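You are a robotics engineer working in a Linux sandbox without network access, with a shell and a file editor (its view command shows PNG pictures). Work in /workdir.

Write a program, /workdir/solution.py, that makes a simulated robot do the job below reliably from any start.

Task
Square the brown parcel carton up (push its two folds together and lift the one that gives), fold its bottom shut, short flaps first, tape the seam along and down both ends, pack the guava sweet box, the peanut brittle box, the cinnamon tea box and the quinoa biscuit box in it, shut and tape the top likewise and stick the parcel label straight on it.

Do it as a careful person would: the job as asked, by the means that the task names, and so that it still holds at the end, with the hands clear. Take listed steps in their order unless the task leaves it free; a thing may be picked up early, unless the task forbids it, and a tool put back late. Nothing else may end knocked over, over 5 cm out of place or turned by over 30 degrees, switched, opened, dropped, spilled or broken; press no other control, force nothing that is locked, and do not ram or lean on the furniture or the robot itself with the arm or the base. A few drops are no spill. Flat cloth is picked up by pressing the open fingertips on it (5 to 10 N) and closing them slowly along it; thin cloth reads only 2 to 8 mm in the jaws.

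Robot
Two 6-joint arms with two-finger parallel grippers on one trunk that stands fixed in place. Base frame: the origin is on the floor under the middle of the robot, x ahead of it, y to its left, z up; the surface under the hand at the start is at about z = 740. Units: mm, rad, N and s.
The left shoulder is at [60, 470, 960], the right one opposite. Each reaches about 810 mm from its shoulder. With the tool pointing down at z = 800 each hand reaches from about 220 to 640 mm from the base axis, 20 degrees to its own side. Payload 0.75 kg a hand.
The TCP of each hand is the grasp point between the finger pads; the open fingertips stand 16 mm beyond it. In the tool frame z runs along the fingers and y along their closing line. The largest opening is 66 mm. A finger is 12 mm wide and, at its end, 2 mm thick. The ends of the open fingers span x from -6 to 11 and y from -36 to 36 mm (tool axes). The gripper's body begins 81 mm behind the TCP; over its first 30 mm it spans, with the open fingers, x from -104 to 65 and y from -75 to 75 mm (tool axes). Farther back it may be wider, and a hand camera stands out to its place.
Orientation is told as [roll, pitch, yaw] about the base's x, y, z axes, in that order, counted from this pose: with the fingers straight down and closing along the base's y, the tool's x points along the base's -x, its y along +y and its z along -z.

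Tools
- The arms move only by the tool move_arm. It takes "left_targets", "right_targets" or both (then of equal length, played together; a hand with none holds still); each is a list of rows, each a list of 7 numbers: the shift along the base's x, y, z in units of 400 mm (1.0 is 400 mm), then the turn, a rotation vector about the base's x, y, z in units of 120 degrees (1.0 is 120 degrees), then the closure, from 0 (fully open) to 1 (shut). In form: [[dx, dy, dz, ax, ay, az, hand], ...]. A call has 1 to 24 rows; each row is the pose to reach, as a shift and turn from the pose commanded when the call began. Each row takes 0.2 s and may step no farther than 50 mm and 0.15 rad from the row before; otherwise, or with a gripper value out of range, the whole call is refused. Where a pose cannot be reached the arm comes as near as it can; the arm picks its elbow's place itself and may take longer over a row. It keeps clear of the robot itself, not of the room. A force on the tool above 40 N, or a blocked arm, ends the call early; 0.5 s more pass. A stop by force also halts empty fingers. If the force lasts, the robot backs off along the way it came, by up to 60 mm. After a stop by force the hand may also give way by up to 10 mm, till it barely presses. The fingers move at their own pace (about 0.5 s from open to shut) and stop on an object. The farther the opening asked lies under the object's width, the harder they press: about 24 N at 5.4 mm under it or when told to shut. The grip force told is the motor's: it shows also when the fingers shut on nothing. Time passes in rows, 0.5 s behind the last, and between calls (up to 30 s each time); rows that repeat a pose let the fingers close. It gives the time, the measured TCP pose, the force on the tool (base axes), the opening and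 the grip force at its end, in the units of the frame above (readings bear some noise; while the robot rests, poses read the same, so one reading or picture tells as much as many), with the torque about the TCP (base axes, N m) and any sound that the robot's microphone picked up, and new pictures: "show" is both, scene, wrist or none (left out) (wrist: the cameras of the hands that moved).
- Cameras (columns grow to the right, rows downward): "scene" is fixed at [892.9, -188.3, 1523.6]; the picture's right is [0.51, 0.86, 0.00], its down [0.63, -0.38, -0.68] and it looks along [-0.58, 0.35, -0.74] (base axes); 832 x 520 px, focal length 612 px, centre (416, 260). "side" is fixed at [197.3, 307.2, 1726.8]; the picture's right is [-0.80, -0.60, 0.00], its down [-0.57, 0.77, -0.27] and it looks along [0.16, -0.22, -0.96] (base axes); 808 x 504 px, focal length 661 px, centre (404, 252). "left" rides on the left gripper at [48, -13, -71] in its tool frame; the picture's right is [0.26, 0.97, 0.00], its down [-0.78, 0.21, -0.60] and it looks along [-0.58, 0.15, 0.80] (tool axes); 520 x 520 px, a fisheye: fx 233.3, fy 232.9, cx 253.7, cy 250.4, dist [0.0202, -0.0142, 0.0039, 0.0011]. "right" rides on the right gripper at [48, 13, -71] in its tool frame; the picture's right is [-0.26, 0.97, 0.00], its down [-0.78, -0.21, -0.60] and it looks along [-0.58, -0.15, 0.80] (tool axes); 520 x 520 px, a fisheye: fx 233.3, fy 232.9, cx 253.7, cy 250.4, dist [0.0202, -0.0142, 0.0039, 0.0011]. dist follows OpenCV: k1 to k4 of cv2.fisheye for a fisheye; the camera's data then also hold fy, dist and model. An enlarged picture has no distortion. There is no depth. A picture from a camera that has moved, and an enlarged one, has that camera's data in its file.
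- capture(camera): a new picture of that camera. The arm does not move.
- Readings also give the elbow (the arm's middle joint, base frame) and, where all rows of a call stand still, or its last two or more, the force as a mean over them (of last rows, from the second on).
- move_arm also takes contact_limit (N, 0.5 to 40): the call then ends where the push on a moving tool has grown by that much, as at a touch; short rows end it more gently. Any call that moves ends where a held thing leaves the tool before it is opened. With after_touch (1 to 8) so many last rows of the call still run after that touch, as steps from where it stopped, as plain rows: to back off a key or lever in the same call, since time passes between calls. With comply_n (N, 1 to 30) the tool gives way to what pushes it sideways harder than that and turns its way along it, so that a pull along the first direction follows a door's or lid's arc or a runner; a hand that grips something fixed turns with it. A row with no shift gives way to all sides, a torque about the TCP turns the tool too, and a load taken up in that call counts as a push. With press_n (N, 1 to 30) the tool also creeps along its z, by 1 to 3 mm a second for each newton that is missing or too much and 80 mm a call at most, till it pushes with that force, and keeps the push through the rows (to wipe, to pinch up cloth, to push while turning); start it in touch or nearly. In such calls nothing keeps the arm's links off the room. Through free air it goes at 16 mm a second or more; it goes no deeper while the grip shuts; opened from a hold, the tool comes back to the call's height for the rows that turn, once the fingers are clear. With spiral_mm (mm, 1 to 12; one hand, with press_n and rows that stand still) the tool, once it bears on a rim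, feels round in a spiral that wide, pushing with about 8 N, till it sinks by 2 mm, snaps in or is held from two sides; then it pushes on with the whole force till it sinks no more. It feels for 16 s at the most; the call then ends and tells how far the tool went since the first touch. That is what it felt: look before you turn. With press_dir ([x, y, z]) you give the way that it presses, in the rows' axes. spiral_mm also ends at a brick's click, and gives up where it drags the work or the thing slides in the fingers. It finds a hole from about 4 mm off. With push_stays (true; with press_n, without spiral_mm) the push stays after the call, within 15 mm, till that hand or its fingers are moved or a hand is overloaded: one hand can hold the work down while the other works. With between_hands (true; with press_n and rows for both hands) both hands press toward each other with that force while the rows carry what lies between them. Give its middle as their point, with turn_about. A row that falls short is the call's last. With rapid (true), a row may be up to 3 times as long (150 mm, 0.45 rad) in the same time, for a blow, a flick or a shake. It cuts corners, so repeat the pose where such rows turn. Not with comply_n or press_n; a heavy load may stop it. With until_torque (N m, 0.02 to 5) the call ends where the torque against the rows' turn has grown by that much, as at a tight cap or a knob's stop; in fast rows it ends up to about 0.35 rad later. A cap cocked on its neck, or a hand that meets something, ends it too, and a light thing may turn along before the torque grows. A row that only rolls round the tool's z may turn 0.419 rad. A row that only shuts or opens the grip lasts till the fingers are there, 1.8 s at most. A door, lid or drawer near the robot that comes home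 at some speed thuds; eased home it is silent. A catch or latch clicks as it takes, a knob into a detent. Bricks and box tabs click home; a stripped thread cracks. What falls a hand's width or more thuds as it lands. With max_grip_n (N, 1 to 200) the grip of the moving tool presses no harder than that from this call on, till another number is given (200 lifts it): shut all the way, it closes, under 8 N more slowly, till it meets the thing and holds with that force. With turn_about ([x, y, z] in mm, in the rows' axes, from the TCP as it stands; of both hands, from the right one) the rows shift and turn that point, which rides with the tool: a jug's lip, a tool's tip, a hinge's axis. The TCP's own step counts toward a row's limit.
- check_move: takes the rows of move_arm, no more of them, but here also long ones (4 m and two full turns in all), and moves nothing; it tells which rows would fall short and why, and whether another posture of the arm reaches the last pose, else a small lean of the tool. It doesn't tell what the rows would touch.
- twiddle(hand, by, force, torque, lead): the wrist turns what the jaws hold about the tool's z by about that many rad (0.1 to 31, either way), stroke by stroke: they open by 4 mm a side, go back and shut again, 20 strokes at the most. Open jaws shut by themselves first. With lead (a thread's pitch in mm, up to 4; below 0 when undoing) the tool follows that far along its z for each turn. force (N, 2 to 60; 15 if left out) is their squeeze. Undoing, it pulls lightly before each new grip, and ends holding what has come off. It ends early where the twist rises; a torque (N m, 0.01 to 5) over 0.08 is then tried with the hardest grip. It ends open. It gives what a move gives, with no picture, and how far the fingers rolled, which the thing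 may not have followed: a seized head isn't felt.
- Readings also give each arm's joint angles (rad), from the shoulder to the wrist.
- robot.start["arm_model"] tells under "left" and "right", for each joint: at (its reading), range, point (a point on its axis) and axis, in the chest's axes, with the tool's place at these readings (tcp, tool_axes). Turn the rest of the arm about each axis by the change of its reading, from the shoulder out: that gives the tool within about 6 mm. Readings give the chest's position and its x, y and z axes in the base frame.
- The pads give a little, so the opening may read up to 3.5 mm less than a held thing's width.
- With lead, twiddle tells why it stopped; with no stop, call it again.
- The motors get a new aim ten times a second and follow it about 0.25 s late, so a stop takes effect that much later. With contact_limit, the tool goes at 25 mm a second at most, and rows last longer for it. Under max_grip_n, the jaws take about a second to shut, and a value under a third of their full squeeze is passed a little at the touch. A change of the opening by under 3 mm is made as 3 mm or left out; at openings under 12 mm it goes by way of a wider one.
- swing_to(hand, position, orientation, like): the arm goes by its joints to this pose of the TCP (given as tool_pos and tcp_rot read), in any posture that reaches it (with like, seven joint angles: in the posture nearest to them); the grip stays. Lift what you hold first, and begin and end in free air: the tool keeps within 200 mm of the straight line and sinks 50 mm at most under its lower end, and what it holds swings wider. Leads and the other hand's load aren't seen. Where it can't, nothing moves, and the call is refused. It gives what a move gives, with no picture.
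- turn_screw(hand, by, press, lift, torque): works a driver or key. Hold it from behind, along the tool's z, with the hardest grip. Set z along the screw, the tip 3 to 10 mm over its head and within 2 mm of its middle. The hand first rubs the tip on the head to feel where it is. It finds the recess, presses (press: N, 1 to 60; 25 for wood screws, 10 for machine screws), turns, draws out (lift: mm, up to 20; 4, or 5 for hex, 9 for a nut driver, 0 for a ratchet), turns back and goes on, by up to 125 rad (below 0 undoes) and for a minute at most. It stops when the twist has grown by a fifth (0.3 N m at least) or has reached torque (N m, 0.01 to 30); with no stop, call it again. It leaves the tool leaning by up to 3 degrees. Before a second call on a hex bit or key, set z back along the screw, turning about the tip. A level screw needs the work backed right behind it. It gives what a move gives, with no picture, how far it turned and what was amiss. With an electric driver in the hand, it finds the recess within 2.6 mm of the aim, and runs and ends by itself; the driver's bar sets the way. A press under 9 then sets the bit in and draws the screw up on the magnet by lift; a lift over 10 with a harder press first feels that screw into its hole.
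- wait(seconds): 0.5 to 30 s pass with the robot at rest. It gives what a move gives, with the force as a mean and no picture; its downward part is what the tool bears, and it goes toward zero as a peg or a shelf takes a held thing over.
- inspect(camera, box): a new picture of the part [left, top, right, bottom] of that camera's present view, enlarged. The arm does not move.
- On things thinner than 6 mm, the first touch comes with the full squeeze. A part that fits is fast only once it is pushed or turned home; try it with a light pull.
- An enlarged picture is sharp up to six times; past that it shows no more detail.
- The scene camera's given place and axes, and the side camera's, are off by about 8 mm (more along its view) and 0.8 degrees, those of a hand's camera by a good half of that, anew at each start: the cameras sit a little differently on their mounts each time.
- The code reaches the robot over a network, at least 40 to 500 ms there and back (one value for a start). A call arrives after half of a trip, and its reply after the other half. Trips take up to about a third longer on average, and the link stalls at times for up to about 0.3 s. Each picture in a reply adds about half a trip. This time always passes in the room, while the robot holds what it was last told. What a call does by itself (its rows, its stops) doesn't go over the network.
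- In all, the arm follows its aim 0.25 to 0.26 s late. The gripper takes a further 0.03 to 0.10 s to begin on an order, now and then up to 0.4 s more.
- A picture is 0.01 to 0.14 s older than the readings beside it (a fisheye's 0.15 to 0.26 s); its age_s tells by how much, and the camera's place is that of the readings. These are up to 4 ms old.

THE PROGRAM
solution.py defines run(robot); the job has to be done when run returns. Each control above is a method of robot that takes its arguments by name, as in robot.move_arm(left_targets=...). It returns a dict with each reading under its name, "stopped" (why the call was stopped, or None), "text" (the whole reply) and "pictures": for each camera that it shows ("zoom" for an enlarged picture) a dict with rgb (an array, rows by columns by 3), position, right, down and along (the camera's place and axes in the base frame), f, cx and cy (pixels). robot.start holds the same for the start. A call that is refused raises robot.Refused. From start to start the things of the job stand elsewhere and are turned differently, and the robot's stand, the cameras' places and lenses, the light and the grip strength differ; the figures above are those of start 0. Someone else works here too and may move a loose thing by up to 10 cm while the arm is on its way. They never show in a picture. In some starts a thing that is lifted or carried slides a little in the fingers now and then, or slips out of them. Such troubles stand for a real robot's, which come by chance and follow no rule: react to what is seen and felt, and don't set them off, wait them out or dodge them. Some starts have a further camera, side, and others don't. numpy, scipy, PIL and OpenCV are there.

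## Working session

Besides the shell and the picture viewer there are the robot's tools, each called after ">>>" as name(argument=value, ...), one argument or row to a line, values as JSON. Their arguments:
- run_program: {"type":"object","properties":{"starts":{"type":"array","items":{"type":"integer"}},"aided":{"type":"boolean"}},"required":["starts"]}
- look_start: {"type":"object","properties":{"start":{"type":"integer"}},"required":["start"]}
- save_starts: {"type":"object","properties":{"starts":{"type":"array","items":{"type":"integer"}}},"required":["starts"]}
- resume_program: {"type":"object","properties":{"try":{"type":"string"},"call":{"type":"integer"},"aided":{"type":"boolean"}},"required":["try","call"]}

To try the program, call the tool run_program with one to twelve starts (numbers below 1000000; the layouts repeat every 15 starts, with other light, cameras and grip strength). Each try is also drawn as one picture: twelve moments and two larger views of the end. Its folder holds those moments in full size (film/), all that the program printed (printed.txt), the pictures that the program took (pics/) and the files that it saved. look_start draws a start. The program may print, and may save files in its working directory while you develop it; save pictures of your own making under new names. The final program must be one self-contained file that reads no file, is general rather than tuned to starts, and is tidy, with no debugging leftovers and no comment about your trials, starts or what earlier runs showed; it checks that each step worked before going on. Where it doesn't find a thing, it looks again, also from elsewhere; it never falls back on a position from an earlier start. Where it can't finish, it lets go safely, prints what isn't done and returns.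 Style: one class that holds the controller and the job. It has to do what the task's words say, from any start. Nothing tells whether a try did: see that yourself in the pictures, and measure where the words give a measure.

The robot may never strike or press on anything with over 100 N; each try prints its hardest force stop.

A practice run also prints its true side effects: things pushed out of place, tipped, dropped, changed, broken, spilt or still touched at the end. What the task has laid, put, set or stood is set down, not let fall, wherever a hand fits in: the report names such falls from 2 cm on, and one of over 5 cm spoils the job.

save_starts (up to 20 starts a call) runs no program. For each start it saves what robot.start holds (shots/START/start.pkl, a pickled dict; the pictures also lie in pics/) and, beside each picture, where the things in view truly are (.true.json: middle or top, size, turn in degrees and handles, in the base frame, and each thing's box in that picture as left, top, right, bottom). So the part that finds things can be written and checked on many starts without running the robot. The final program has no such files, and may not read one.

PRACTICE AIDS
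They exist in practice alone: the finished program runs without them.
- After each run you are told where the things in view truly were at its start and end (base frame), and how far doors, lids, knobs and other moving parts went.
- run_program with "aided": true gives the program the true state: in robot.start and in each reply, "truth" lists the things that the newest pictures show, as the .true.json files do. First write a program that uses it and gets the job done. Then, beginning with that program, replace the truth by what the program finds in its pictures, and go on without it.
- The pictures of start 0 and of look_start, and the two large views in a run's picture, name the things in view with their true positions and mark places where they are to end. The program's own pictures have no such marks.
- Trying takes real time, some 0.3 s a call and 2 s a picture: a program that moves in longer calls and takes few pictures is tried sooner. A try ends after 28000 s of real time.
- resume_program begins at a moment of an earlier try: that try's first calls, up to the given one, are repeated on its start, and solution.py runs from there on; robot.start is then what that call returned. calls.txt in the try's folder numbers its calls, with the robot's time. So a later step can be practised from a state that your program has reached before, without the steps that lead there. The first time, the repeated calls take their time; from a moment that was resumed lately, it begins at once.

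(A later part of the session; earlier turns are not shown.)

```bash
cd /workdir && cat src/00_head.py
```

```text
"""Square, tape, pack, close and label a parcel carton with two arms.

Lengths are mm, forces N and angles rad unless a name or a docstring says degrees.
A pose is a pair (position, rotation matrix) in the base frame.
"""
import re
from collections import namedtuple
from contextlib import suppress
from itertools import groupby, product
from operator import itemgetter

import cv2
import numpy as np
from scipy import ndimage
from scipy.sparse import csgraph
from scipy.spatial.transform import Rotation

HANDS = ("left", "right")
X, Y, Z = np.eye(3)
DOWN = np.diag([-1.0, 1.0, -1.0])
TABLE = 740.0

# Arm: link lengths, joint ranges and the stiffness of the joint servos (N mm / rad).
UPPER_ARM = np.array([59.55, 0.0, 300.0])
UPPER_LENGTH = float(np.linalg.norm(UPPER_ARM))
STRAIGHT = float(np.arctan2(UPPER_ARM[0], UPPER_ARM[2]))
FOREARM, HAND_LENGTH, FINGERTIP = 300.0, 199.8, 16.0
JOINT_RANGE = np.array([[-3.05, 3.05], [-1.81, 1.22], [0.04, 3.10],
                        [-3.05, 3.05], [-1.83, 2.19], [-3.05, 3.05]])
STIFFNESS = np.array([86.0, 330.0, 220.0, 48.0, 105.0, 30.0]) * 1e3
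# Bent less than this, the wrist is so straight that poses no longer tell its two rolls apart.
LEAST_BEND = 0.15
# The arm's weight, lumped at elbow, wrist and tool; the share of it that sags each joint and that
# comes back as friction; and the joints' friction without load (N mm).
WEIGHTS = np.array([8.0, 7.7, 3.7])
SAG, DRAG, FRICTION = np.array([[0, 0.9, 0.5, 0.4, 0.4, 0], [0, 0.42, 0, 0, 0, 0], [130, 1400, 1600, 100, 450, 80]])
OPEN, SHUT = 0.0, 1.0
TIP = np.array([3.0, 0.0, FINGERTIP])
# Balls that enclose a finger (beside its pad) and the rest of the hand: x, y, z in the tool frame, radius.
FINGER_BALLS = np.array([[3, 1, 13, 4], [3, 3, 5, 7], [2, 7, -8, 10], [1, 10, -20, 13], [1, 14, -33, 16],
                         [0, 18, -56, 22]], float)
HAND_BALLS = np.array([[x, y, -87, 21] for x in (-7, 7) for y in (-58, -29, 29, 58)]
                      + [[0, 73, -72, 7], [0, -73, -72, 7], [0, 0, -115, 38], [0, 0, -155, 34], [0, 0, -200, 34],
                         [50, 0, -75, 18], [-45, 0, -125, 20], [-82, 0, -125, 32]], float)

CAMERA = np.array([48.0, 0.0, -71.0])
# Poses to look from at the start: x, y, z, lean, the way it leans and the hand's turn about the upright (degrees).
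TOUR = {"left": [(330, 330, 1060, 0, 0, 0), (400, 600, 930, 0, 0, 0), (330, 560, 960, 35, -70, -40),
                 (420, 430, 930, 25, 180, -100), (470, 280, 900, 20, -60, -130), (400, 150, 920, 40, -70, -60),
                 (480, 200, 900, 30, 0, 10), (440, 380, 920, 25, 80, 80), (340, 250, 1000, 10, 180, 30)],
        "right": [(330, -260, 1040, 0, 0, 0), (350, -130, 920, 0, 0, 0), (440, -100, 930, 35, 40, 60),
                  (480, -200, 900, 20, 100, 130), (400, -280, 900, 30, 90, 90), (330, -330, 930, 20, 180, 30),
                  (450, -260, 900, 25, -40, -50), (400, -180, 900, 15, 180, -20), (330, -200, 1000, 15, 60, 40)]}

GOODS = {"guava sweet box": (80, 50, 38), "peanut brittle box": (75, 45, 35),
         "cinnamon tea box": (70, 50, 40), "quinoa biscuit box": (80, 45, 36)}
BOARD, CARTON_FLOOR = 9.0, 8.0
# How a box may lie: how high over the ground, and whether on end.
LIES = ((0, False), (0, True), (37, False))
# How the left hand may hold a box that it packs: its lean (degrees), the end it faces and its shift from the middle.
PACKING_FORMS = ((10, 1, 12), (10, -1, 12))
# Hue and its tolerance (degrees) and least saturation; the label is white.
COLOURS = {"carton": (38, 17, 0.2), "gun": (0, 13, 0.3), "hub": (355, 20, 0.08), "roll": (15, 35, 0.12), "label": None,
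           "guava sweet box": (318, 28, 0.08), "peanut brittle box": (42, 22, 0.42),
           "cinnamon tea box": (105, 30, 0.3), "quinoa biscuit box": (214, 20, 0.3)}

# Carton: x runs across the seam, away from the robot, and y along it, to the left.
# A place is (x, y, degrees). STATION is where both hands reach all flaps and both ends of the seam.
STATION = np.array([415.0, 258.0, -12.0])
PACKING = np.array([430.0, 328.0, -12.0])
FLAPS = {"left": (0, 1), "right": (0, -1), "far": (1, 0), "near": (-1, 0)}
FLAP = 76.0
# How far the carton moves to the right as it opens.
DRIFT = 25.0
UPRIGHT, INVERTED = 103.0, 177.0
# Angle of a flap (degrees), how far from its crease a fingertip pushes it, and the force a long flap takes.
FLAP_ARC = ((0, 62, 2), (10, 61, 6), (20, 60, 7), (30, 58, 6), (45, 56, 5), (60, 53, 4), (75, 51, 3), (90, 49, 3))
# Angle of a long flap that is led by its corner, and the force on it across and down.
BEND_ARC = ((0, 0, 12), (10, 4, 13), (20, 5, 12), (30, 3, 11), (45, 1, 9), (60, 0, 7), (72, 0, 8))
# Where the creased flaps come to rest (degrees).
SHORT_REST, LONG_REST = 73, 50

# Tape gun: x runs from the middle of the handle toward the roller, z along the roll's axle.
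GUN_GRASP, GUN_HUB, GUN_ROLLER = np.array([[36, 0, 29], [124, 28, 55], [230, -32, 29]])
GUN_BALLS = np.array([[151, 28, 29, 34], [97, 28, 29, 34], [124, 55, 29, 34], [124, 1, 29, 34], [230, -32, 41, 17],
                      [230, -32, 17, 17], [190, -9, 29, 30]], float)
# How it hangs in the hand: the grasp's shift along x and z, and its droop and twist (degrees).
GUN_HOLD = np.array([-4.0, -2.0, 53.0, 0.0])
GUN_WEIGHT = 3.5
# The label's height on its feeder, and how far from the seam its middle is to lie.
LABEL_HEIGHT, LABEL_SPOT = 75.0, -33.0

Step = namedtuple("Step", "p R grip push joints", defaults=(None,) * 5)
Step.__doc__ = """A waypoint of one hand. None keeps the last value; push is the force that the hand is
to exert there; with joints (True or a posture) the way there is straight in joint space."""

Box = namedtuple("Box", "centre axes half")

Held = namedtuple("Held", "name width least down origin")
Held.__doc__ = """A thing in a hand: the opening it reads and under which it is gone, the way that is down
for it in the tool frame, and the waypoints it was taken by."""

Trouble = RuntimeError
first = itemgetter(0)


def vec(*values):
    return np.array(values, float)


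def unit(v):
    v = np.asarray(v, float)
    return v / np.linalg.norm(v, axis=-1, keepdims=True)


def turn(axis, degrees):
    return Rotation.from_rotvec(unit(axis) * np.radians(degrees)).as_matrix()


def rotvec(R):
    return Rotation.from_matrix(R).as_rotvec()


def from_rotvec(v):
    return Rotation.from_rotvec(v).as_matrix()


def heading(degrees):
    return vec(np.cos(np.radians(degrees)), np.sin(np.radians(degrees)), 0.0)


def bearing(v):
    return float(np.degrees(np.arctan2(v[1], v[0])))


def wrap(degrees, period=360.0):
    return (degrees + period / 2) % period - period / 2


def leaning(toward, degrees):
    """The direction that leans from straight down toward a level direction."""
    return unit(toward) * np.sin(np.radians(degrees)) - Z * np.cos(np.radians(degrees))


def tool_axes(z, x=None, y=None):
    """The tool orientation with the fingers along z and its x or y as near as can be to the one given."""
    z = unit(z)
    if x is not None:
        x = unit(x - z * (z @ x))
        return np.stack([x, np.cross(z, x), z], 1)
    y = unit(y - z * (z @ y))
    return np.stack([np.cross(y, z), y, z], 1)


def slanted(lean, way, roll):
    """The tool orientation that leans toward a bearing; with no roll the camera is on the upper side."""
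    return turn(Z, way) @ turn(Y, -lean) @ turn(Z, roll + 180) @ DOWN


def about(axis, angle):
    c, s = np.cos(angle), np.sin(angle)
    R = np.eye(3)
    i, j = (axis + 1) % 3, (axis + 2) % 3
    R[i, i], R[i, j], R[j, i], R[j, j] = c, -s, s, c
    return R


def side_of(hand):
    return -1.0 if hand == "left" else 1.0


def within_range(q, margin=0.0):
    return q is not None and bool(np.all(q > JOINT_RANGE[:, 0] + margin) and np.all(q < JOINT_RANGE[:, 1] - margin))


def joint_way(a, b, fractions):
    return [a + (b - a) * f for f in fractions]


def shortest_way(postures, free):
    """The shortest chain from the first posture to the second whose legs are all free; None if none is found."""
    postures, checked = np.array(postures), set()
    cost = np.linalg.norm((postures[:, None] - postures) * vec(2, 2, 1.5, 1, 1, 0.5), axis=2) + 0.2
    for _ in range(1500):
        following, chain = csgraph.dijkstra(cost, indices=1, return_predecessors=True)[1], [0]
        if following[0] < 0:
            break
        while chain[-1] != 1:
            chain.append(following[chain[-1]])
        for i, j in zip(chain, chain[1:]):
            if (i, j) not in checked and not free(postures[i], postures[j]):
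                cost[i, j] = cost[j, i] = np.inf
                break
            checked.add((i, j))
        else:
            return list(postures[chain])
    return None


def reaching(point, R, spot=TIP, **more):
    """The waypoint that brings a spot of the tool frame, the fingertips unless told, to a point."""
    return Step(point - R @ spot, R, **more)


def level_box(centre, yaw, size):
    return Box(np.asarray(centre, float), turn(Z, yaw), np.asarray(size, float) / 2)


def distance_to(boxes, points):
    """How far each of some points is from the nearest of some boxes; less than 0 inside one."""
    d = np.array([np.abs((points - box.centre) @ box.axes) - box.half for box in boxes])
    return (np.linalg.norm(np.maximum(d, 0), axis=-1) + np.minimum(d.max(-1), 0)).min(0)


def project(view, points):
    """Pixel coordinates (pixel middles at whole numbers) of points in a view."""
    d = (np.asarray(points, float) - view["p"]) @ view["R"]
    if view["dist"] is None:
        scale = 1 / np.maximum(d[..., 2], 1e-6)
    else:
        r = np.hypot(d[..., 0], d[..., 1]) + 1e-9
        angle = np.arctan2(r, d[..., 2])
        scale = angle * np.polyval([*view["dist"][::-1], 1.0], np.minimum(angle, 1.7) ** 2) / r
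    return view["centre"] + view["focal"] * d[..., :2] * scale[..., None]


def camera_rays(view, pixels):
    """Unit rays through pixels, in the camera's own axes."""
    m = (np.asarray(pixels, float) - view["centre"]) / view["focal"]
    if view["dist"] is None:
        return unit(np.concatenate([m, np.ones_like(m[..., :1])], -1))
    r = np.linalg.norm(m, axis=-1, keepdims=True) + 1e-9
    angle = r
    for _ in range(8):
        angle = r / np.polyval([*view["dist"][::-1], 1.0], angle ** 2)
    return np.concatenate([np.sin(angle) * m / r, np.cos(angle)], -1)


def placed(place, points):
    """Points of a thing's own frame, whose origin is on the table, in the base frame."""
    return vec(place[0], place[1], TABLE) + points @ about(2, np.radians(place[2])).T


def bounds(place, shape):
    """The upright box that encloses a shape and reaches down to the table."""
    low, high = shape.min((0, 1)) * vec(1, 1, 0), shape.max((0, 1))
    return level_box(placed(place, (low + high) / 2), place[2], high - low)


def sheet(corner, side, other):
    """The outline of a parallelogram. A shape is an array of such outlines."""
    f = np.linspace(0, 1, 6, endpoint=False)[:, None]
    return corner + np.vstack([f * side, side + f * other, other + (1 - f) * side, (1 - f) * other])


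def block(low, high):
    low, high = vec(*low), vec(*high)
    edges = np.diag(high - low)
    return np.array([sheet(corner, sign * edges[i - 1], sign * edges[i - 2])
                     for i in range(3) for corner, sign in ((low, 1), (high, -1))])


def tube_shape(angle, length=253.0):
    """The carton lying, with its walls at an angle (degrees); cut short, its far end is shut."""
    c, s = np.cos(np.radians(angle)), np.sin(np.radians(angle))
    corner, floor, wall, out = vec(-126.5, 110 + 75 * c, 4), -220 * Y, vec(0, -150 * c, 150 * s), vec(0, 4 * s, 4 * c)
    return np.array([sheet(corner + shift - side / 70, length * X, side * 36 / 35) for shift, side in
                     ((-4 * Z, floor), (wall + 4 * Z, floor), (out, wall), (floor - out, wall))]
                    + [sheet(corner + length * X, wall, floor)] * (length < 253))


def on_flap(flap, angle, radius, along=0.0):
    """A point of a flap's outer face, from the middle of the rim, and that face's normal."""
    out = vec(*FLAPS[flap], 0)
    c, s = np.cos(np.radians(angle)), np.sin(np.radians(angle))
    crease = out * vec(77, 112, 0) - 3.5 * abs(out[1]) * Z + along * np.abs(np.cross(Z, out))
    normal = c * out + s * Z
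    return crease + radius * (c * Z - s * out) + 2 * normal, normal


def standing_shape(height, left, right, far, near):
    """The carton standing, with the angles (degrees) of its upper flaps."""
    faces = list(block((-79, -114, 0), (79, 114, height)))
    for flap, angle in zip(FLAPS, (left, right, far, near)):
        half = 74 if flap in HANDS else 110
        corner, edge, end = (on_flap(flap, angle, *where)[0] for where in ((0, -half), (FLAP, -half), (0, half)))
        faces.append(sheet(corner + height * Z, edge - corner, end - corner))
    return np.array(faces)


def goods_shape(name, foot, on_end=False):
    length, width, height = GOODS[name][::-1 if on_end else 1]
    return block((-length / 2, -width / 2, foot), (length / 2, width / 2, foot + height))


def label_shape(height):
    return sheet(vec(-57, -38, height), 114 * X, 76 * Y)[None]


def gun_in_hand(hold):
    """The gun's origin and axes in the tool frame."""
    axes = turn(Y, -hold[2]) @ turn(X, 180) @ turn(Z, hold[3])
    return -axes @ (GUN_GRASP + vec(hold[0], 0, hold[1])), axes


GUN_HANDLE = block((-64, -10.5, 15), (64, 10.5, 43.5))
GUN_RED = np.vstack([GUN_HANDLE, [[GUN_HUB + 37.5 * heading(degrees) for degrees in range(0, 360, 15)]]])
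# The part of the roll that the plate doesn't hide when the gun lies upside down.
GUN_BULGE = np.maximum(GUN_HUB + 1.4 * (GUN_RED[-1:] - GUN_HUB), 32 * Y)
BULK = {"gun": [GUN_HANDLE, block((64, -26, 0), (180, 82, 58)), block((170, -45, 0), (243, 20, 58))],
        "label": [label_shape(LABEL_HEIGHT), block((-37, -59, 0), (89, 59, LABEL_HEIGHT + 2))]}
```

```bash
cd /workdir && cat src/10_control.py
```

```text
class ParcelPacker:
    def __init__(self, robot):
        self.robot = robot
        self.reading = robot.start
        self.zero = {h: np.zeros(6) for h in HANDS}
        self.shift = {h: np.zeros(3) for h in HANDS}
        self.mount = {h: np.zeros(6) for h in HANDS}
        self.grip = {h: OPEN for h in HANDS}
        self.push = {h: np.zeros(3) for h in HANDS}
        self.slack = {h: np.zeros(6) for h in HANDS}
        self.trim = {h: np.zeros(6) for h in HANDS}
        self.aim = {h: self.joints(h) for h in HANDS}
        self.command = {h: self.read_pose(h) for h in HANDS}
        self.synced = {h: False for h in HANDS}
        self.load = {h: np.zeros((0, 4)) for h in HANDS}
        self.tint = {h: np.ones(3) for h in HANDS}
        self.places, self.shapes, self.lies = {}, {}, dict.fromkeys(GOODS, LIES[0])
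        self.rim, self.hold, self.holding, self.packed, self.trail = 0.0, GUN_HOLD, {}, [], []
        self.label_form, self.squeezed, self.crease, self.table_edge = None, False, 3.3, 0.0
        self.gun_home, self.doubt, self.upset, self.dice = None, np.zeros(4), False, np.random.default_rng(0)
        self.things = {"table": [level_box((800, 0, TABLE - 200), 0, (1200, 3000, 400))],
                       "stand": [level_box((-24, 0, 733), 0, (420, 1200, 200))]}
        self.keep_off(625.0)

    # ------------------------------------------------------------------ kinematics

    def shoulder(self, hand):
        return vec(60.0, -470.0 * side_of(hand), 960.0) + self.shift[hand]

    def arm_chain(self, hand, q):
        """Points on and directions of the six joint axes, and the tool's pose."""
        s = side_of(hand)
        waist = about(2, s * q[0])
        elbow = self.shoulder(hand) + waist @ about(1, q[1]) @ UPPER_ARM
        fore = waist @ about(1, q[1] + q[2] - np.pi / 2)
        wrist = elbow + FOREARM * fore[:, 0]
        rolled = fore @ about(0, s * q[3])
        last = rolled @ about(1, q[4]) @ about(0, s * q[5])
        points = np.array([self.shoulder(hand), self.shoulder(hand), elbow, wrist, wrist, wrist])
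        axes = np.array([s * Z, waist[:, 1], waist[:, 1], s * fore[:, 0], rolled[:, 1], s * last[:, 0]])
        return points, axes, wrist + HAND_LENGTH * last[:, 0], last @ about(1, np.pi / 2)

    def forward(self, hand, q):
        return self.arm_chain(hand, q)[2:]

    def jacobian(self, hand, q):
        points, axes, p, _ = self.arm_chain(hand, q)
        return np.vstack([np.cross(axes, p - points).T, axes.T])

    def inverse(self, hand, p, R, near=None):
        """Elbow-up joint angles for a pose (nearest to a posture, else with the least forearm roll)."""
        s = side_of(hand)
        w = p - HAND_LENGTH * R[:, 2] - self.shoulder(hand)
        upper, reach = UPPER_LENGTH, np.linalg.norm(w)
        if not 60 < reach < upper + FOREARM - 0.2:
            return None
        waist = np.arctan2(w[1], w[0])
        lift = (np.arctan2(np.hypot(w[0], w[1]), w[2]) - STRAIGHT
                - np.arccos((upper ** 2 + reach ** 2 - FOREARM ** 2) / (2 * upper * reach)))
        bend = np.pi + STRAIGHT - np.arccos((upper ** 2 + FOREARM ** 2 - reach ** 2) / (2 * upper * FOREARM))
        M = (about(2, waist) @ about(1, lift + bend - np.pi / 2)).T @ R @ about(1, -np.pi / 2)
        postures = []
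        for f in (1, -1):
            q = vec(s * waist, lift, bend, s * np.arctan2(f * M[1, 0], -f * M[2, 0]),
                    f * np.arccos(np.clip(M[0, 0], -1, 1)), s * np.arctan2(f * M[0, 1], f * M[0, 2]))
            if near is not None:
                q[[3, 5]] += 2 * np.pi * np.round((near - q)[[3, 5]] / (2 * np.pi))
            postures.append(q)
        return min(postures, key=lambda q: abs(q[3]) if near is None else np.abs(q - near).sum())

    def motor_pose(self, hand, q):
        """The pose that the robot reads at some motor angles."""
        p, R = self.forward(hand, q)
        return p - self.shift[hand], R

    # ------------------------------------------------------------------ readings

    def call(self, name, **arguments):
        try:
            reply = getattr(self.robot, name)(**arguments)
        except self.robot.Refused as refusal:
            raise Trouble(f"the robot refuses a call ({refusal})") from None
        if "left_tool_pos" in reply:
            self.reading = reply
        return reply

    def read_pose(self, hand):
        angles = self.reading[hand + "_tcp_rot"]
        return vec(*self.reading[hand + "_tool_pos"]), Rotation.from_euler("xyz", angles).as_matrix() @ DOWN

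    def read_joints(self, hand):
        q = vec(*self.reading[hand + "_joint angles"])[[0, 1, 3, 4, 5, 6]]
        for _ in range(2):
            p, R = self.motor_pose(hand, q)
            told_p, told_R = self.read_pose(hand)
            J = self.jacobian(hand, q) * vec(1, 1, 1, 200, 200, 200)[:, None]
            gap = np.r_[told_p - p, 200 * rotvec(told_R @ R.T)]
            q = q + np.linalg.solve(J.T @ J + 400 * np.eye(6), J.T @ gap)
        return q

    def joints(self, hand):
        return self.read_joints(hand) + self.zero[hand]

    def pose(self, hand):
        """Where the tool truly is."""
        return self.forward(hand, self.joints(hand))

    def aimed(self, hand):
        """Where the tool was last sent."""
        return self.forward(hand, self.aim[hand])

    def lag(self, hand):
        return self.pose(hand)[0] - self.aimed(hand)[0]

    def width(self, hand):
        return self.reading[hand + "_grip_width"]

    def has(self, hand, name):
        return hand in self.holding and self.holding[hand].name == name

    # ------------------------------------------------------------------ motion

    def motor_aim(self, hand, q, slack, push):
        """The motor angles that bring the joints to q against sag, friction and a force on the tool."""
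        points, axes, p, _ = self.arm_chain(hand, q)
        weight = sum(np.cross(axes, lump - points)[:, 2] * force * (np.arange(6) < carriers)
                     for lump, force, carriers in zip((points[2], points[3], p), WEIGHTS, (2, 3, 6)))
        torque = self.jacobian(hand, q)[:3].T @ push + SAG * weight + (FRICTION + DRAG * np.abs(weight)) * slack
        return q - self.zero[hand] + torque / STIFFNESS + self.trim[hand]

    def trace(self, hand, q, step, fractions):
        """The postures at some fractions of the way from q to a waypoint; None if one is out of reach."""
        p0, R0 = self.forward(hand, q)
        p1 = p0 if step.p is None else step.p
        R1 = R0 if step.R is None else step.R
        if step.joints is not None:
            goal = self.inverse(hand, p1, R1) if step.joints is True else step.joints
            return joint_way(q, goal, fractions) if within_range(goal) else None
        spin, way = rotvec(R1 @ R0.T), []
        for f in fractions:
            q = self.inverse(hand, p0 + (p1 - p0) * f, from_rotvec(spin * f) @ R0, q)
            if not within_range(q):
                return None
            way.append(q)
        return way

    def plan(self, paths, pace, spin):
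        """Cuts the waypoints of one or both hands into rows of (posture, grip, push)."""
        rows = {h: [(self.aim[h], self.grip[h], self.push[h])] for h in paths}
        for i in range(max(map(len, paths.values()))):
            steps = {h: path[i] if i < len(path) else Step() for h, path in paths.items()}
            count = 1
            for h, step in steps.items():
                q, _, push = rows[h][-1]
                way = self.trace(h, q, step, np.linspace(0, 1, 9))
                if way is None:
                    raise Trouble(f"the {h} hand cannot reach {np.round(step.p if step.p is not None else 0)}")
                for a, b in zip(way, way[1:]):
                    (pa, Ra), (pb, Rb) = self.forward(h, a), self.forward(h, b)
                    count = max(count, 8 * np.linalg.norm(pb - pa) / pace, 8 * np.abs(b - a).max() / 0.25,
                                8 * np.linalg.norm(rotvec(Rb @ Ra.T)) / spin)
                if step.push is not None:
                    count = max(count, np.linalg.norm(step.push - push) / 4)
            fractions = np.linspace(0, 1, int(np.ceil(count - 1e-3)) + 1)[1:]
            for h, step in steps.items():
                q, grip, push = rows[h][-1]
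                way = self.trace(h, q, step, fractions)
                if way is None:
                    raise Trouble(f"the {h} hand cannot follow its way")
                end = push if step.push is None else step.push
                rows[h] += [(q, grip if step.grip is None else step.grip, push + (end - push) * f)
                            for q, f in zip(way, fractions)]
        return {h: r[1:] for h, r in rows.items()}

    def move(self, left=None, right=None, pace=30.0, spin=0.11, dwell=0, **options):
        """Moves along waypoints at pace mm and spin rad a row. Raises Trouble if it is stopped."""
        paths = {h: [p] if isinstance(p, Step) else list(p) for h, p in zip(HANDS, (left, right)) if p is not None}
        rows = self.plan(paths, pace, spin)
        rows = {h: r + r[-1:] * dwell for h, r in rows.items()}
        self.play_all(rows, options)

    def play_all(self, rows, options):
        total, done = len(next(iter(rows.values()))), 0
        size = int(np.ceil(total / np.ceil(total / 22)))
        while done < total:
            done += self.play({h: r[done:done + size] for h, r in rows.items()}, options)

    def play(self, rows, options):
        """Makes one call of some rows, and tells how many of them are done."""
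        targets, ends = {}, {}
        for h, path in rows.items():
            (p0, R0), q0, slack = self.command[h], self.aim[h], self.slack[h]
            last_p, last_R = p0, R0
            targets[h + "_targets"] = []
            for q, grip, push in path:
                slack, q0 = np.clip(slack + (q - q0) / 0.003, -1, 1), q
                p, R = self.motor_pose(h, self.motor_aim(h, q, slack, push))
                shift, spin = p - last_p, rotvec(R @ last_R.T)
                last_p = last_p + shift * min(1.0, 49 / (np.linalg.norm(shift) + 1e-9))
                last_R = from_rotvec(spin * min(1.0, 0.147 / (np.linalg.norm(spin) + 1e-9))) @ last_R
                targets[h + "_targets"].append(
                    [*map(float, (last_p - p0) / 400), *map(float, rotvec(last_R @ R0.T) / np.radians(120)), float(grip)])
            ends[h] = (last_p, last_R), slack
        reply = self.call("move_arm", **targets, **options)
        stop = reply["stopped"] or "out of reach" * ("out of reach" in reply["text"])
        row = re.search(r"in row (\d+)", stop)
        rows = {h: path[:max(1, int(row[1])) if row else None] for h, path in rows.items()}
        jammed = bool(stop) and "the held thing left" not in stop
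        if jammed:
            reached = sum(np.abs([q - self.joints(h) for q, *_ in path]).sum(1) for h, path in rows.items()).argmin()
            rows = {h: [*path[:reached], (self.joints(h), path[-1][1], 0 * Z)] for h, path in rows.items()}
        self.trail.append({h: [(self.aim[h], self.grip[h], self.push[h]), *path] for h, path in rows.items()})
        for h, path in rows.items():
            self.aim[h], self.grip[h], self.push[h] = path[-1]
            self.command[h], self.slack[h] = (self.read_pose(h), 0 * ends[h][1]) if stop else ends[h]
            self.synced[h] &= not stop
        self.check_holds(stop)
        if jammed:
            raise Trouble(f"a move was cut short ({stop})")
        return len(next(iter(rows.values())))

    def check_holds(self, stop):
        for h, held in self.holding.items():
            if self.width(h) < held.least or f"({h} hand): the held thing left" in stop:
                self.lose(h)
                raise Trouble(f"the {held.name} has slipped from the {h} hand")

    def forget(self, hand):
        """The way that a hand has come is not to be gone back."""
        self.trail = [{h: path for h, path in rows.items() if h != hand} for rows in self.trail if set(rows) != {hand}]

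    def swing(self, hand, q):
        """In free air: goes to a posture close by, joint by joint."""
        slack = np.clip(self.slack[hand] + (q - self.aim[hand]) / 0.003, -1, 1)
        motors = self.motor_aim(hand, q, slack, self.push[hand])
        p, R = self.motor_pose(hand, motors)
        stop = self.call("swing_to", hand=hand, position=p.tolist(), like=np.insert(motors, 2, 0.0).tolist(),
                         orientation=Rotation.from_matrix(R @ DOWN).as_euler("xyz").tolist())["stopped"]
        self.aim[hand], self.command[hand] = (self.joints(hand), self.read_pose(hand)) if stop else (q, (p, R))
        self.slack[hand], self.synced[hand] = slack, not stop
        self.check_holds(stop or "")
        if stop:
            raise Trouble(f"a swing was cut short ({stop})")

    def sync(self, hand):
        """In free air: makes the robot's commanded pose known exactly."""
        if not self.synced[hand]:
            self.swing(hand, self.aim[hand])

    # ------------------------------------------------------------------ clearance

    def balls(self, hand, q, grip, fingers=True, loaded=True):
        """Balls (x, y, z, radius) that enclose an arm and what it holds."""
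        points, _, p, R = self.arm_chain(hand, q)
        finger = FINGER_BALLS[0 if fingers else 4:] + vec(0, 33 * (1 - grip), 0, 0)
        tool = np.vstack([finger, finger * vec(1, -1, 1, 1), HAND_BALLS] + [self.load[hand]] * loaded)
        links = [[*(a + (b - a) * f), 34] for a, b in (points[1:3], points[2:4]) for f in (0.4, 0.6, 0.8, 1.0)]
        return np.vstack([np.c_[p + tool[:, :3] @ R.T, tool[:, 3]], links])

    def keep_off(self, x):
        """Marks the table beyond the work as taken."""
        self.things["background"] = [level_box((x + 300, 250, 900), 0, (600, 500, 450))]

    def clearances(self, hand, q, grip=None, skip=(), fingers=True):
        """How near an arm in a posture comes to each known thing, to the other arm, and to tilting its load over."""
        mine = self.balls(hand, q, self.grip[hand] if grip is None else grip, fingers)
        gaps = {name: (distance_to(boxes, mine[:, :3]) - mine[:, 3]).min()
                for name, boxes in self.things.items() if name not in skip}
        base = level_box(self.shoulder(hand) - 60 * Z, 0, (170, 170, 170))
        gaps["shoulder"] = (distance_to([base], mine[:-8, :3]) - mine[:-8, 3]).min()
        if hand in self.holding:
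            gaps["tilt"] = -80 - 200 * self.forward(hand, q)[1][2] @ self.holding[hand].down
        other = HANDS[hand == "left"]
        if other not in skip:
            its = self.balls(other, self.aim[other], self.grip[other])
            gaps[other] = (np.linalg.norm(mine[:, None, :3] - its[:, :3], axis=2) - mine[:, 3:] - its[:, 3]).min()
        return gaps

    def postures(self, hand, steps, samples=3):
        """For each posture of the wrist in which some waypoints can be followed, the postures on the way."""
        plain = self.inverse(hand, steps[0].p, steps[0].R)
        if plain is None:
            return
        flipped = np.r_[plain[:3], wrap(plain[3] + np.pi, 2 * np.pi), -plain[4], wrap(plain[5] + np.pi, 2 * np.pi)]
        for start in filter(within_range, (plain, flipped)):
            way = [start]
            for step in steps[1:]:
                more = self.trace(hand, way[-1], step, np.linspace(0, 1, samples + 1)[1:])
                if more is None:
                    break
                way += more
            else:
                yield np.array(way)

    def ease(self, hand, steps):
        """How far (in mm, more or less) a way stays from the arm's limits, and its postures."""
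        best = -np.inf, -np.inf, None
        for way in self.postures(hand, steps):
            limits = np.minimum(way - JOINT_RANGE[:, 0], JOINT_RANGE[:, 1] - way).min()
            stretch = (UPPER_LENGTH + FOREARM) * (1 - np.cos((way[:, 2].min() - STRAIGHT) / 2))
            margin = min(150 * limits, stretch + 3, 150 * (np.abs(way[:, 4]).min() - 0.1), 40.0)
            origin = self.aim[hand] * (hand in self.holding)
            merit = min(margin, 20) - 2 * np.abs(way[0] - origin)[3:].max() - 10 * (origin[4] * way[0, 4] < 0)
            best = max(best, (merit, margin, way), key=first)
        return best[1:]

    def room(self, hand, steps, skip=(), grip=None, fingers=False, beat=-np.inf):
        """How far a way stays from the arm's limits and from other things; only the first if that's under beat."""
        score, way = self.ease(hand, steps)
        if score <= beat:
            return score
        return min(score, *(min(self.clearances(hand, q, grip, skip, fingers).values()) for q in way[::-2]))

    def roomiest(self, hand, path, forms, enough=15.0, beat=-3.0, **more):
        """The first form in which a path has enough room, else the one in which it has most; and that room."""
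        best = beat, None
        for form in forms:
            best = max(best, (self.room(hand, path(form), beat=best[0], **more), form), key=first)
            if best[0] >= enough:
                break
        return best

    def choose(self, hand, path, forms, enough=15.0, **more):
        """The waypoints of a path in its roomiest form."""
        form = self.roomiest(hand, path, forms, enough, **more)[1]
        if form is None:
            raise Trouble(f"the {hand} hand has no room for its next move")
        return path(form)

    def route(self, hand, step, skip=(), then=()):
        """Waypoints of a short way through free air to a pose from which further ones can be followed."""
        way = self.ease(hand, [step, *then])[1]
        if way is None:
            raise Trouble(f"the {hand} hand cannot reach {np.round(step.p)}")
        grip, dice = min(self.grip[hand], self.grip[hand] if step.grip is None else step.grip), self.dice

        def gaps(q):
            return vec(*self.clearances(hand, q, grip, skip).values())

        def clear(q):
            """The room that is asked for grows with the distance from the two ends."""
            p = self.forward(hand, q)[0]
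            wanted = np.min([room - 2 + widening * np.linalg.norm(p - end) for end, room in funnels], 0)
            return np.all(gaps(q) >= np.minimum(wanted, 30))

        def free(a, b):
            fractions = dice.permutation(np.linspace(0, 1, 3 + int(np.abs(b - a).max() / 0.035)))
            return all(map(clear, joint_way(a, b, fractions)))

        def upright(q):
            """A posture near to one in which the load hangs as it should."""
            p, R = self.forward(hand, q)
            righting = Rotation.align_vectors([-Z], [R @ self.holding[hand].down])[0].as_matrix()
            return self.inverse(hand, p + 150 * dice.random() * Z, righting @ R, q)

        ends, stops = [self.aim[hand], way[0]], [self.inverse(hand, vec(300, -400 * side_of(hand), 1150), DOWN)]
        funnels = [(self.forward(hand, q)[0], gaps(q)) for q in ends]
        for q, other in (ends, ends[::-1]):
            p, R = self.forward(hand, q)
            stops += self.trace(hand, other, Step(p + 120 * Z, R), np.linspace(0.2, 1, 5)) or []
            inward = unit((self.shoulder(hand) - p) * vec(1, 1, 0))
            found = (self.inverse(hand, p + up * Z + back * way, R, q) for way in (inward, -R[:, 2])
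                     for up, back in ((30, 0), (0, 40), (60, 0), (110, 0), (180, 0), (260, 0), (110, 70), (200, 120)))
            stops += filter(within_range, found)
        for count, widening in ((0, 0.25), (100, 0.25), (300, 0.15), (500, 0.0)):
            more = [a + (b - a) * dice.random(6) + dice.normal(0, 0.1 + count / 1500, 6)
                    for a, b in dice.choice(ends + stops, (count, 2))]
            if hand in self.holding:
                more[::2] = map(upright, more[::2])
            fit = [q for q in stops + more if within_range(q, 0.03) and abs(q[4]) > LEAST_BEND and clear(q)]
            way = shortest_way(ends + fit, free)
            if way:
                leg = np.abs(way[-2] - way[-1]).max()
                slowing = joint_way(*way[-2:], [1 - rest / leg for rest in (0.1, 0.05, 0.02) if rest < leg])
                return [Step(grip=step.grip, joints=q) for q in (*np.repeat(way[1:-1], 2, 0), *slowing, way[-1])]
        raise Trouble(f"the {hand} hand finds no free way to {np.round(step.p)}")

    def travel(self, hand, steps, skip=()):
        """Goes through free air to the first of some waypoints, ready to follow the others."""
        self.trim[hand], self.push[hand] = np.zeros(6), GUN_WEIGHT * Z * self.has(hand, "gun")
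        rows = self.plan({hand: self.route(hand, steps[0], skip, steps[1:])}, 30.0, 0.11)[hand]
        bends = [self.aim[hand][4], *(q[4] for q, *_ in rows)]
        straight = [min(pair) < LEAST_BEND and max(pair) > -LEAST_BEND for pair in zip(bends, bends[1:])]
        try:
            for by_joints, part in groupby(zip(straight + [False] * 2, rows + rows[-1:] * 2), key=first):
                part = [row for _, row in part]
                if by_joints:
                    self.swing(hand, part[-1][0])
                else:
                    self.sync(hand)
                    self.play_all({hand: part}, {})
        finally:
            self.forget(hand)
        if np.abs(self.aim[hand] - self.joints(hand)).max() > 0.3:
            self.aim[hand], self.synced[hand] = self.joints(hand), False
            raise Trouble(f"the {hand} arm has come into another posture")
        self.trim[hand] = np.clip(self.aim[hand] - self.joints(hand), -0.02, 0.02) * (1 if hand in self.holding else 0.4)

    def settle(self, hand, before, step):
        """In free air: comes from one waypoint to another again and again, till the hand arrives where it is sent."""
        for _ in range(5):
            self.move(**{hand: [before, step]}, pace=8, dwell=2)
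            if np.abs(self.lag(hand) * vec(0.5, 0.5, 1)).max() < 0.8:
                return
            if self.lag(hand)[2] > 9:
                raise Trouble(f"the {hand} hand has come down on something")
            self.trim[hand] = self.trim[hand] + self.aim[hand] - self.joints(hand)

    def feel_table(self, hand, above, down):
        """Presses the fingertips on the table, and corrects the arm's height by where they come to rest."""
        self.move(**{hand: [above, down._replace(push=-5 * Z)]}, pace=8, dwell=3)
        if abs(self.lag(hand)[2]) < 5:
            self.shift[hand] = self.shift[hand] - self.lag(hand)[2] * Z
        self.move(**{hand: above._replace(push=0 * Z)}, pace=8)

    # ------------------------------------------------------------------ cameras

    def look(self, hand):
        """A picture of a hand's camera, placed where that camera truly is."""
        picture = self.call("capture", camera=hand)["pictures"][hand]
        p, R = self.read_pose(hand)
        u, _, vt = np.linalg.svd(np.stack([picture[k] for k in ("right", "down", "along")], 1))
        view = dict(hand=hand, rgb=picture["rgb"], q=self.read_joints(hand),
                    on_tool=(R.T @ (picture["position"] - p), R.T @ u @ vt),
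                    focal=vec(picture["f"], picture["fy"]), centre=vec(picture["cx"], picture["cy"]) - 0.5,
                    dist=list(picture["dist"]),
                    arms=[(h, self.read_joints(h), 1 - self.width(h) / 66) for h in HANDS])
        return self.place(view)

    def place(self, view):
        p, R = self.forward(view["hand"], view["q"] + self.zero[view["hand"]])
        mount = self.mount[view["hand"]]
        view["tool"] = p, R
        view["p"] = p + R @ (view["on_tool"][0] + mount[:3])
        view["R"] = R @ from_rotvec(mount[3:]) @ view["on_tool"][1]
        return view

    def calibrate(self, views):
        """Fits the joints' zero points and the cameras' mounts to the features that the views share.
        The tool's position is taken to read true straight ahead of each shoulder."""
        sift, found = cv2.SIFT_create(1800, contrastThreshold=0.02), []
        for view in views:
            grey = cv2.resize(cv2.cvtColor(view["rgb"], cv2.COLOR_RGB2GRAY), None, fx=2, fy=2,
                              interpolation=cv2.INTER_CUBIC)
            keys, marks = sift.detectAndCompute(grey, None)
            pixels = (np.array([k.pt for k in keys]) - 0.75) / 2
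            found.append((pixels, camera_rays(view, pixels), np.sqrt(marks / marks.sum(1, keepdims=True))))
        views_a, views_b, rays_a, rays_b = [], [], [], []
        for i, (pixels, rays, marks) in enumerate(found):
            for j, (pixels_j, rays_j, marks_j) in enumerate(found[:i]):
                if np.linalg.norm(views[i]["p"] - views[j]["p"]) < 25:
                    continue
                likeness = marks @ marks_j.T
                best = likeness.argmax(1)
                gaps = np.sqrt(np.maximum(2 - 2 * np.partition(likeness, -2, axis=1)[:, -2:], 1e-6))
                good = np.flatnonzero((gaps[:, 1] < 0.75 * gaps[:, 0])
                                      & (likeness.argmax(0)[best] == np.arange(len(best)))
                                      & (np.linalg.norm(pixels - pixels_j[best], axis=1) > 4))
                views_a += [i] * len(good)
                views_b += [j] * len(good)
                rays_a.append(rays[good])
                rays_b.append(rays_j[best[good]])
        rays_a, rays_b, views_a, views_b = np.vstack(rays_a), np.vstack(rays_b), np.array(views_a), np.array(views_b)
        spread = np.tile(np.r_[np.radians([0.4, 0.4, 0.4, 2, 2, 2]), 3, 3, 3, np.radians([0.4, 0.4, 0.4])], 2)

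        ahead = {h: self.inverse(h, self.shoulder(h) + vec(380, 0, -110), DOWN) for h in HANDS}

        def misfit(x):
            for h, part in zip(HANDS, (x * spread).reshape(2, 12)):
                self.zero[h], self.mount[h] = part[:6], part[6:]
                self.shift[h] = self.forward(h, ahead[h])[0] - self.forward(h, ahead[h] + self.zero[h])[0]
            places, axes = (np.array([self.place(v)[k] for v in views]) for k in "pR")
            a = np.einsum("nij,nj->ni", axes[views_a], rays_a)
            b = np.einsum("nij,nj->ni", axes[views_b], rays_b)
            base = unit(places[views_b] - places[views_a])
            na, nb = np.cross(base, a), np.cross(base, b)
            return (na * b).sum(1) / np.sqrt((na ** 2).sum(1) + (nb ** 2).sum(1) + 1e-4)

        x = np.zeros(24)
        for scale in (0.06, 0.04, 0.03, 0.02, 0.015, 0.01, 0.007, 0.005, 0.003, 0.002, 0.002, 0.002, 0.002):
            r = misfit(x)
            J = np.stack([(misfit(x + 1e-3 * e) - r) / 1e-3 for e in np.eye(24)], 1)
            weight = 0.3 / (1 + (r / scale) ** 2) ** 2 / scale ** 2
            x = x - np.linalg.solve(J.T @ (J * weight[:, None]) + np.eye(24), J.T @ (weight * r) + x)
        return int((np.abs(misfit(x)) < 0.003).sum())
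```

```bash
cd /workdir && cat src/15_sight.py src/20_survey.py
```

```text
    # ------------------------------------------------------------------ finding things

    def unhidden(self, view):
        """The rays of a view's pixels in the base frame, and which pixels the arms leave free."""
        if "free" not in view:
            rows, columns = view["rgb"].shape[:2]
            pixels = np.stack(np.meshgrid(np.arange(columns), np.arange(rows)), -1)
            rays = (camera_rays(view, pixels) @ view["R"].T).astype(np.float32)
            free = (np.linalg.norm(pixels - view["centre"], axis=-1) < 1.1 * view["focal"][0])
            for hand, q, grip in view["arms"]:
                for *centre, radius in self.balls(hand, q + self.zero[hand], grip, loaded=hand != view["hand"]):
                    way = centre - view["p"]
                    distance = np.linalg.norm(way)
                    if distance > radius + 22:
                        free &= rays @ way.astype(np.float32) < np.sqrt(distance ** 2 - (radius + 2) ** 2)
            view["rays"], view["free"] = rays, free
        return view["rays"], view["free"]

    def balance(self, hand, views):
        """Takes a camera's colour cast from the grey table, the coolest of the common colours on it."""
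        spots = np.stack(np.meshgrid(np.arange(350, 600, 10.0), np.arange(-500, 800, 10.0), TABLE), -1).reshape(-1, 3)
        colours = []
        for view in views:
            columns, rows = np.clip(project(view, spots), 0, len(view["rgb"]) - 1).astype(int).T
            colours += [c / c.mean() for c in view["rgb"][rows, columns][self.unhidden(view)[1][rows, columns]]
                        if 60 < c.min() and c.max() < 235]
        colours.sort(key=lambda c: c[0] / c[2])
        self.tint[hand] = np.median(colours[len(colours) // 10:len(colours) * 4 // 10], 0)

    def evidence(self, view, colour):
        """For each pixel, how far it speaks for (up to 1) or against (down to -1) a colour; glare says nothing."""
        rgb, free = cv2.GaussianBlur(view["rgb"].astype(np.float32), (0, 0), 0.7), self.unhidden(view)[1]
        if colour is None:
            white = max(215.0, np.percentile(rgb.min(2)[free], 99.7))
            return np.clip((rgb.min(2) - white + 30) / 10, -1, 1) * free
        cast = 1 + (self.tint[view["hand"]] - 1) * np.clip((255 - rgb) / 90, 0, 1)
        hue, saturation, value = cv2.split(cv2.cvtColor((rgb / cast).astype(np.float32), cv2.COLOR_RGB2HSV))
        match = np.minimum((colour[1] - np.abs(wrap(hue - colour[0]))) / 4, (saturation - colour[2]) / 0.1)
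        return np.clip(match, np.clip((rgb.min(2) - 220) / 20, -1, 0), 1) * np.clip((value - 20) / 25, 0, 1) * free

    def learn(self, view, faces):
        """The same, from the colours that a view has just inside and just outside the outline of some faces."""
        mask, free = self.silhouette(view, faces), self.unhidden(view)[1]
        depth = cv2.distanceTransform(mask, cv2.DIST_L2, 3) - cv2.distanceTransform(1 - mask, cv2.DIST_L2, 3)
        bins = (np.sqrt(view["rgb"] / 256) * 32).astype(int) @ (1024, 32, 1)
        inside, outside = (ndimage.gaussian_filter(np.bincount(bins[zone & free], minlength=32 ** 3)
                                                   .reshape(32, 32, 32) / (np.sum(zone & free) + 50), 0.7).ravel()
                           for zone in ((depth > 2) & (depth < 40), (depth < -2) & (depth > -18)))
        return ((inside - outside) / (inside + outside + 1e-4))[bins].astype(np.float32) * free

    @staticmethod
    def silhouette(view, faces):
        mask = np.zeros(view["rgb"].shape[:2], np.uint8)
        for face in np.round(16 * np.clip(project(view, faces), -500, 1000)).astype(np.int32):
            cv2.fillPoly(mask, [face], 1, shift=4)
        return mask

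    def agreement(self, views, maps, faces):
        """The evidence inside the silhouettes of some faces."""
        masks = (self.silhouette(view, faces) for view in views)
        return sum(cv2.mean(evidence, mask)[0] * cv2.countNonZero(mask) for evidence, mask in zip(maps, masks))

    def share(self, views, maps, faces):
        """The mean evidence inside the silhouettes of some faces; a little counts against them anyway."""
        return (self.agreement(views, maps, faces) - 100) / (self.agreement(views, map(np.abs, maps), faces) + 100)

    def sharpness(self, views, maps, faces):
        """How clearly the outline of some faces shows: 1 at best, 0 or less where it doesn't."""
        contrast, length = 0.0, 150.0
        for view, evidence in zip(views, maps):
            mask, brush = self.silhouette(view, faces), np.ones((9, 9), np.uint8)
            band = 2.0 * mask - cv2.erode(mask, brush) - cv2.dilate(mask, brush)
            contrast, length = contrast + (band * evidence).sum(), length + np.abs(band * evidence).sum()
        return contrast / length

    @staticmethod
    def climb(merit, start, steps, finest):
        """The nearest maximum of a function, by trying steps that are halved in turn."""
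        best, steps = (merit(start), start), np.diag(steps)
        while steps[0, 0] >= finest:
            before = best[0]
            for step in steps:
                best = max([best] + [(merit(x), x) for x in (best[1] + step, best[1] - step)], key=first)
            if best[0] <= before:
                steps = steps / 2
        return best

    def search(self, views, maps, shape, near, radius):
        """The place in a circle at which a shape fits best, as seen from above."""
        cell, reach = 5.0, np.linalg.norm(shape[..., :2], axis=-1).max() + 20
        half, count = int(reach / cell), int((radius + reach) / cell)
        x, y = np.meshgrid(*(c + cell * np.arange(-count, count + 1) for c in near[:2]))
        plane = np.stack([x, y, np.full_like(x, TABLE + shape[..., 2].max())], -1)
        seen = [cv2.remap(evidence, project(view, plane).astype(np.float32), None, cv2.INTER_LINEAR)
                for view, evidence in zip(views, maps)]
        above = sum(seen) / (sum(map(np.abs, seen)) + 0.5)
        allowed, found = (np.hypot(x - near[0], y - near[1]) <= radius) & (x > 200) & (x < 760), []
        for yaw in range(-90, 90, 9):
            template = np.zeros((2 * half + 1,) * 2, np.uint8)
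            for face in np.round(placed((0, 0, yaw), shape)[..., :2] / cell + half).astype(np.int32):
                cv2.fillPoly(template, [face], 1)
            ring = cv2.dilate(template, np.ones((7, 7), np.uint8)) - template
            score = cv2.filter2D(above, -1, template / template.sum() - 0.6 * ring / ring.sum()) - 9 * ~allowed
            found.append((score.max(), x.flat[score.argmax()], y.flat[score.argmax()], yaw))
        return vec(*max(found)[1:])

    def fit(self, views, maps, shapes, start):
        """Where one of some shapes agrees best with the evidence, and which.
        A plain block's top counts threefold, since its sides may be shaded or printed otherwise."""
        def merit(faces):
            return self.agreement(views, maps, faces) + (2 * self.agreement(views, maps, faces[-1:]) if len(faces) == 6 else 0)

        return max(((*self.climb(lambda place: merit(placed(place, shape)), start, vec(4, 4, 2), 0.25), index)
                    for index, shape in enumerate(shapes)), key=first)[1:]

    def refine(self, views, maps, shapes, place, index=0):
        """Fits anew, also with the colours that a shape has at a place, and tells how clearly its outline shows."""
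        learnt = [self.learn(view, placed(place, shapes[index])) for view in views]
        place, index = self.fit(views, [a + b for a, b in zip(learnt, maps)], shapes, place)
        return place, index, self.sharpness(views, learnt, placed(place, shapes[index]))

    def seek(self, name, views, shapes, radius, usual):
        """A thing's place around the noted one, which of some shapes it has (None if it doesn't show) and how clearly."""
        maps, near = [self.evidence(view, COLOURS[name]) for view in views], self.places[name]
        found = [(near, None, 0.45)]
        for start in (near, self.search(views, maps, usual, near, radius)):
            place, index = self.fit(views, maps, shapes, start)
            if self.share(views, maps, placed(place, shapes[index])) > -0.6:
                found.append(self.refine(views, maps, shapes, place, index))
        place, index, sharpness = max(found, key=itemgetter(2))
        return vec(*place[:2], near[2] + wrap(place[2] - near[2], 180)), index, sharpness

    def find(self, name, views, shapes, radius=130.0):
        """Notes where some views show a thing, and tells which of some shapes it has; None if it doesn't show."""
        place, index, _ = self.seek(name, views, shapes, radius, self.shapes[name])
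        if index is not None:
            self.note(name, place, shapes[index])
        return index

    def note(self, name, place, shape):
        self.places[name], self.shapes[name] = vec(*place), shape
        self.things[name] = [bounds(place, part) for part in BULK.get(name, [shape])]

    def watch(self, hand, target, distance=330.0, way=None, leans=(25, 40, 55, 10)):
        """Takes a hand to where its camera sees a point well."""
        way = bearing(target - self.shoulder(hand)) if way is None else way

        def path(form):
            R = slanted(form[1], way + form[0], 180)
            return [reaching(target - form[2] * R[:, 2], R, CAMERA, grip=OPEN)]

        forms = product((0, 20, -20, 45, -45), leans, (distance, distance + 60))
        self.travel(hand, self.choose(hand, path, forms, 25.0, grip=OPEN, fingers=True))

    def locate(self, name, shapes=None, hands=HANDS, again=2):
        """Looks for a thing, from other sides and farther off if need be, and tells which shape it has.
        If it shows far from where it was looked for, it is looked at again."""
        target, near = self.things[name][0].centre, 180 + 0.9 * np.linalg.norm(self.things[name][0].half)
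        noted = self.places[name], self.shapes[name]
        for swing, farther in ((0, 0), (35, 70), (-35, 70), (0, 170)):
            for h in hands:
                self.watch(h, target, near + farther, bearing(target - self.shoulder(h)) + swing)
            index = self.find(name, [self.look(h) for h in hands], shapes or [self.shapes[name]], 130 + 2 * farther)
            if index is not None:
                if not again or np.linalg.norm(self.things[name][0].centre - target) <= 60:
                    return index
                with suppress(Trouble):
                    return self.locate(name, shapes, hands, again - 1)
                self.note(name, *noted)
        raise Trouble(f"the {name} cannot be found")

    def confirm(self, name, hands):
        """A last look from close by, which tells a thing's place. Raises Trouble if it seems to have moved,
        unless it seemed just so before and has been found in the old place since."""
        place, shape, views = self.places[name], self.shapes[name], [self.look(h) for h in hands]
        lost, seen = self.find(name, views, [shape]) is None, self.places[name]
        before, now = placed(place, shape), placed(seen, shape)
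        if not lost and np.abs(now - before).max() <= 4 + 0.07 * np.abs(shape).max():
            self.note(name, place, shape)
            return seen
        maps = [self.evidence(view, COLOURS[name]) for view in views]
        if lost or self.agreement(views, maps, before) < 0.93 * self.agreement(views, maps, now):
            last, self.doubt = self.doubt, np.r_[place[:2], seen[:2]]
            if np.any(np.abs(self.doubt - last) > vec(6, 6, 20, 20)):
                raise Trouble(f"the {name} seems to have moved")
        self.note(name, place, shape)
        return place

    # ------------------------------------------------------------------ survey

    def tour(self):
        """Looks at the table with both hands from many sides and calibrates on those pictures."""
        self.move(*(Step(vec(330, -300 * side_of(h), 1040), DOWN, joints=True) for h in HANDS))
        for h in HANDS:
            self.sync(h)
        views = []
        for pair in zip(*TOUR.values()):
            self.move(*(Step(vec(x, y, z), turn(np.cross(heading(way), Z), lean) @ turn(Z, spin) @ DOWN, joints=True)
                        for x, y, z, lean, way, spin in pair), dwell=2)
            views += [self.look(h) for h in HANDS]
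        if self.calibrate(views) < 300:
            raise Trouble("the cameras' pictures do not fit together")
        for h in HANDS:
            self.aim[h] = self.aim[h] + self.zero[h]
            self.balance(h, [view for view in views if view["hand"] == h])
        return views

    def survey(self):
        """Finds all things of the job."""
        views = self.tour()
        wanted = [("carton", tube_shape(2), 200, "left"), ("gun", GUN_HANDLE, 500, "left"),
                  ("label", label_shape(LABEL_HEIGHT), 0, "right")]
        for name, shape, y, hand in wanted + [(name, goods_shape(name, BOARD), -130, "right") for name in GOODS]:
            self.note(name, (440, y, 0), shape)
            if self.find(name, views, [shape], 330) is None:
                self.locate(name, hands=[hand])
        self.keep_off(max(625.0, 15 + placed(self.places["carton"], self.shapes["carton"])[..., 0].max()))
        places = np.array([self.places[name] for name in GOODS])
        yaw = bearing(sum(heading(2 * place[2]) for place in places)) / 2
        self.note("board", (*places[:, :2].mean(0), yaw), block((-110, -85, 0), (110, 85, BOARD)))
        self.table_edge = min(placed(place, self.shapes[name])[..., 0].min() for name, place in self.places.items())
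        return True

    def free_space(self, name, place, shape):
        """How far a shape at a place stays from all other things."""
        points = placed(place, shape).reshape(-1, 3)
        return min(distance_to(boxes, points).min() for other, boxes in self.things.items()
                   if other not in (name, "table"))
```

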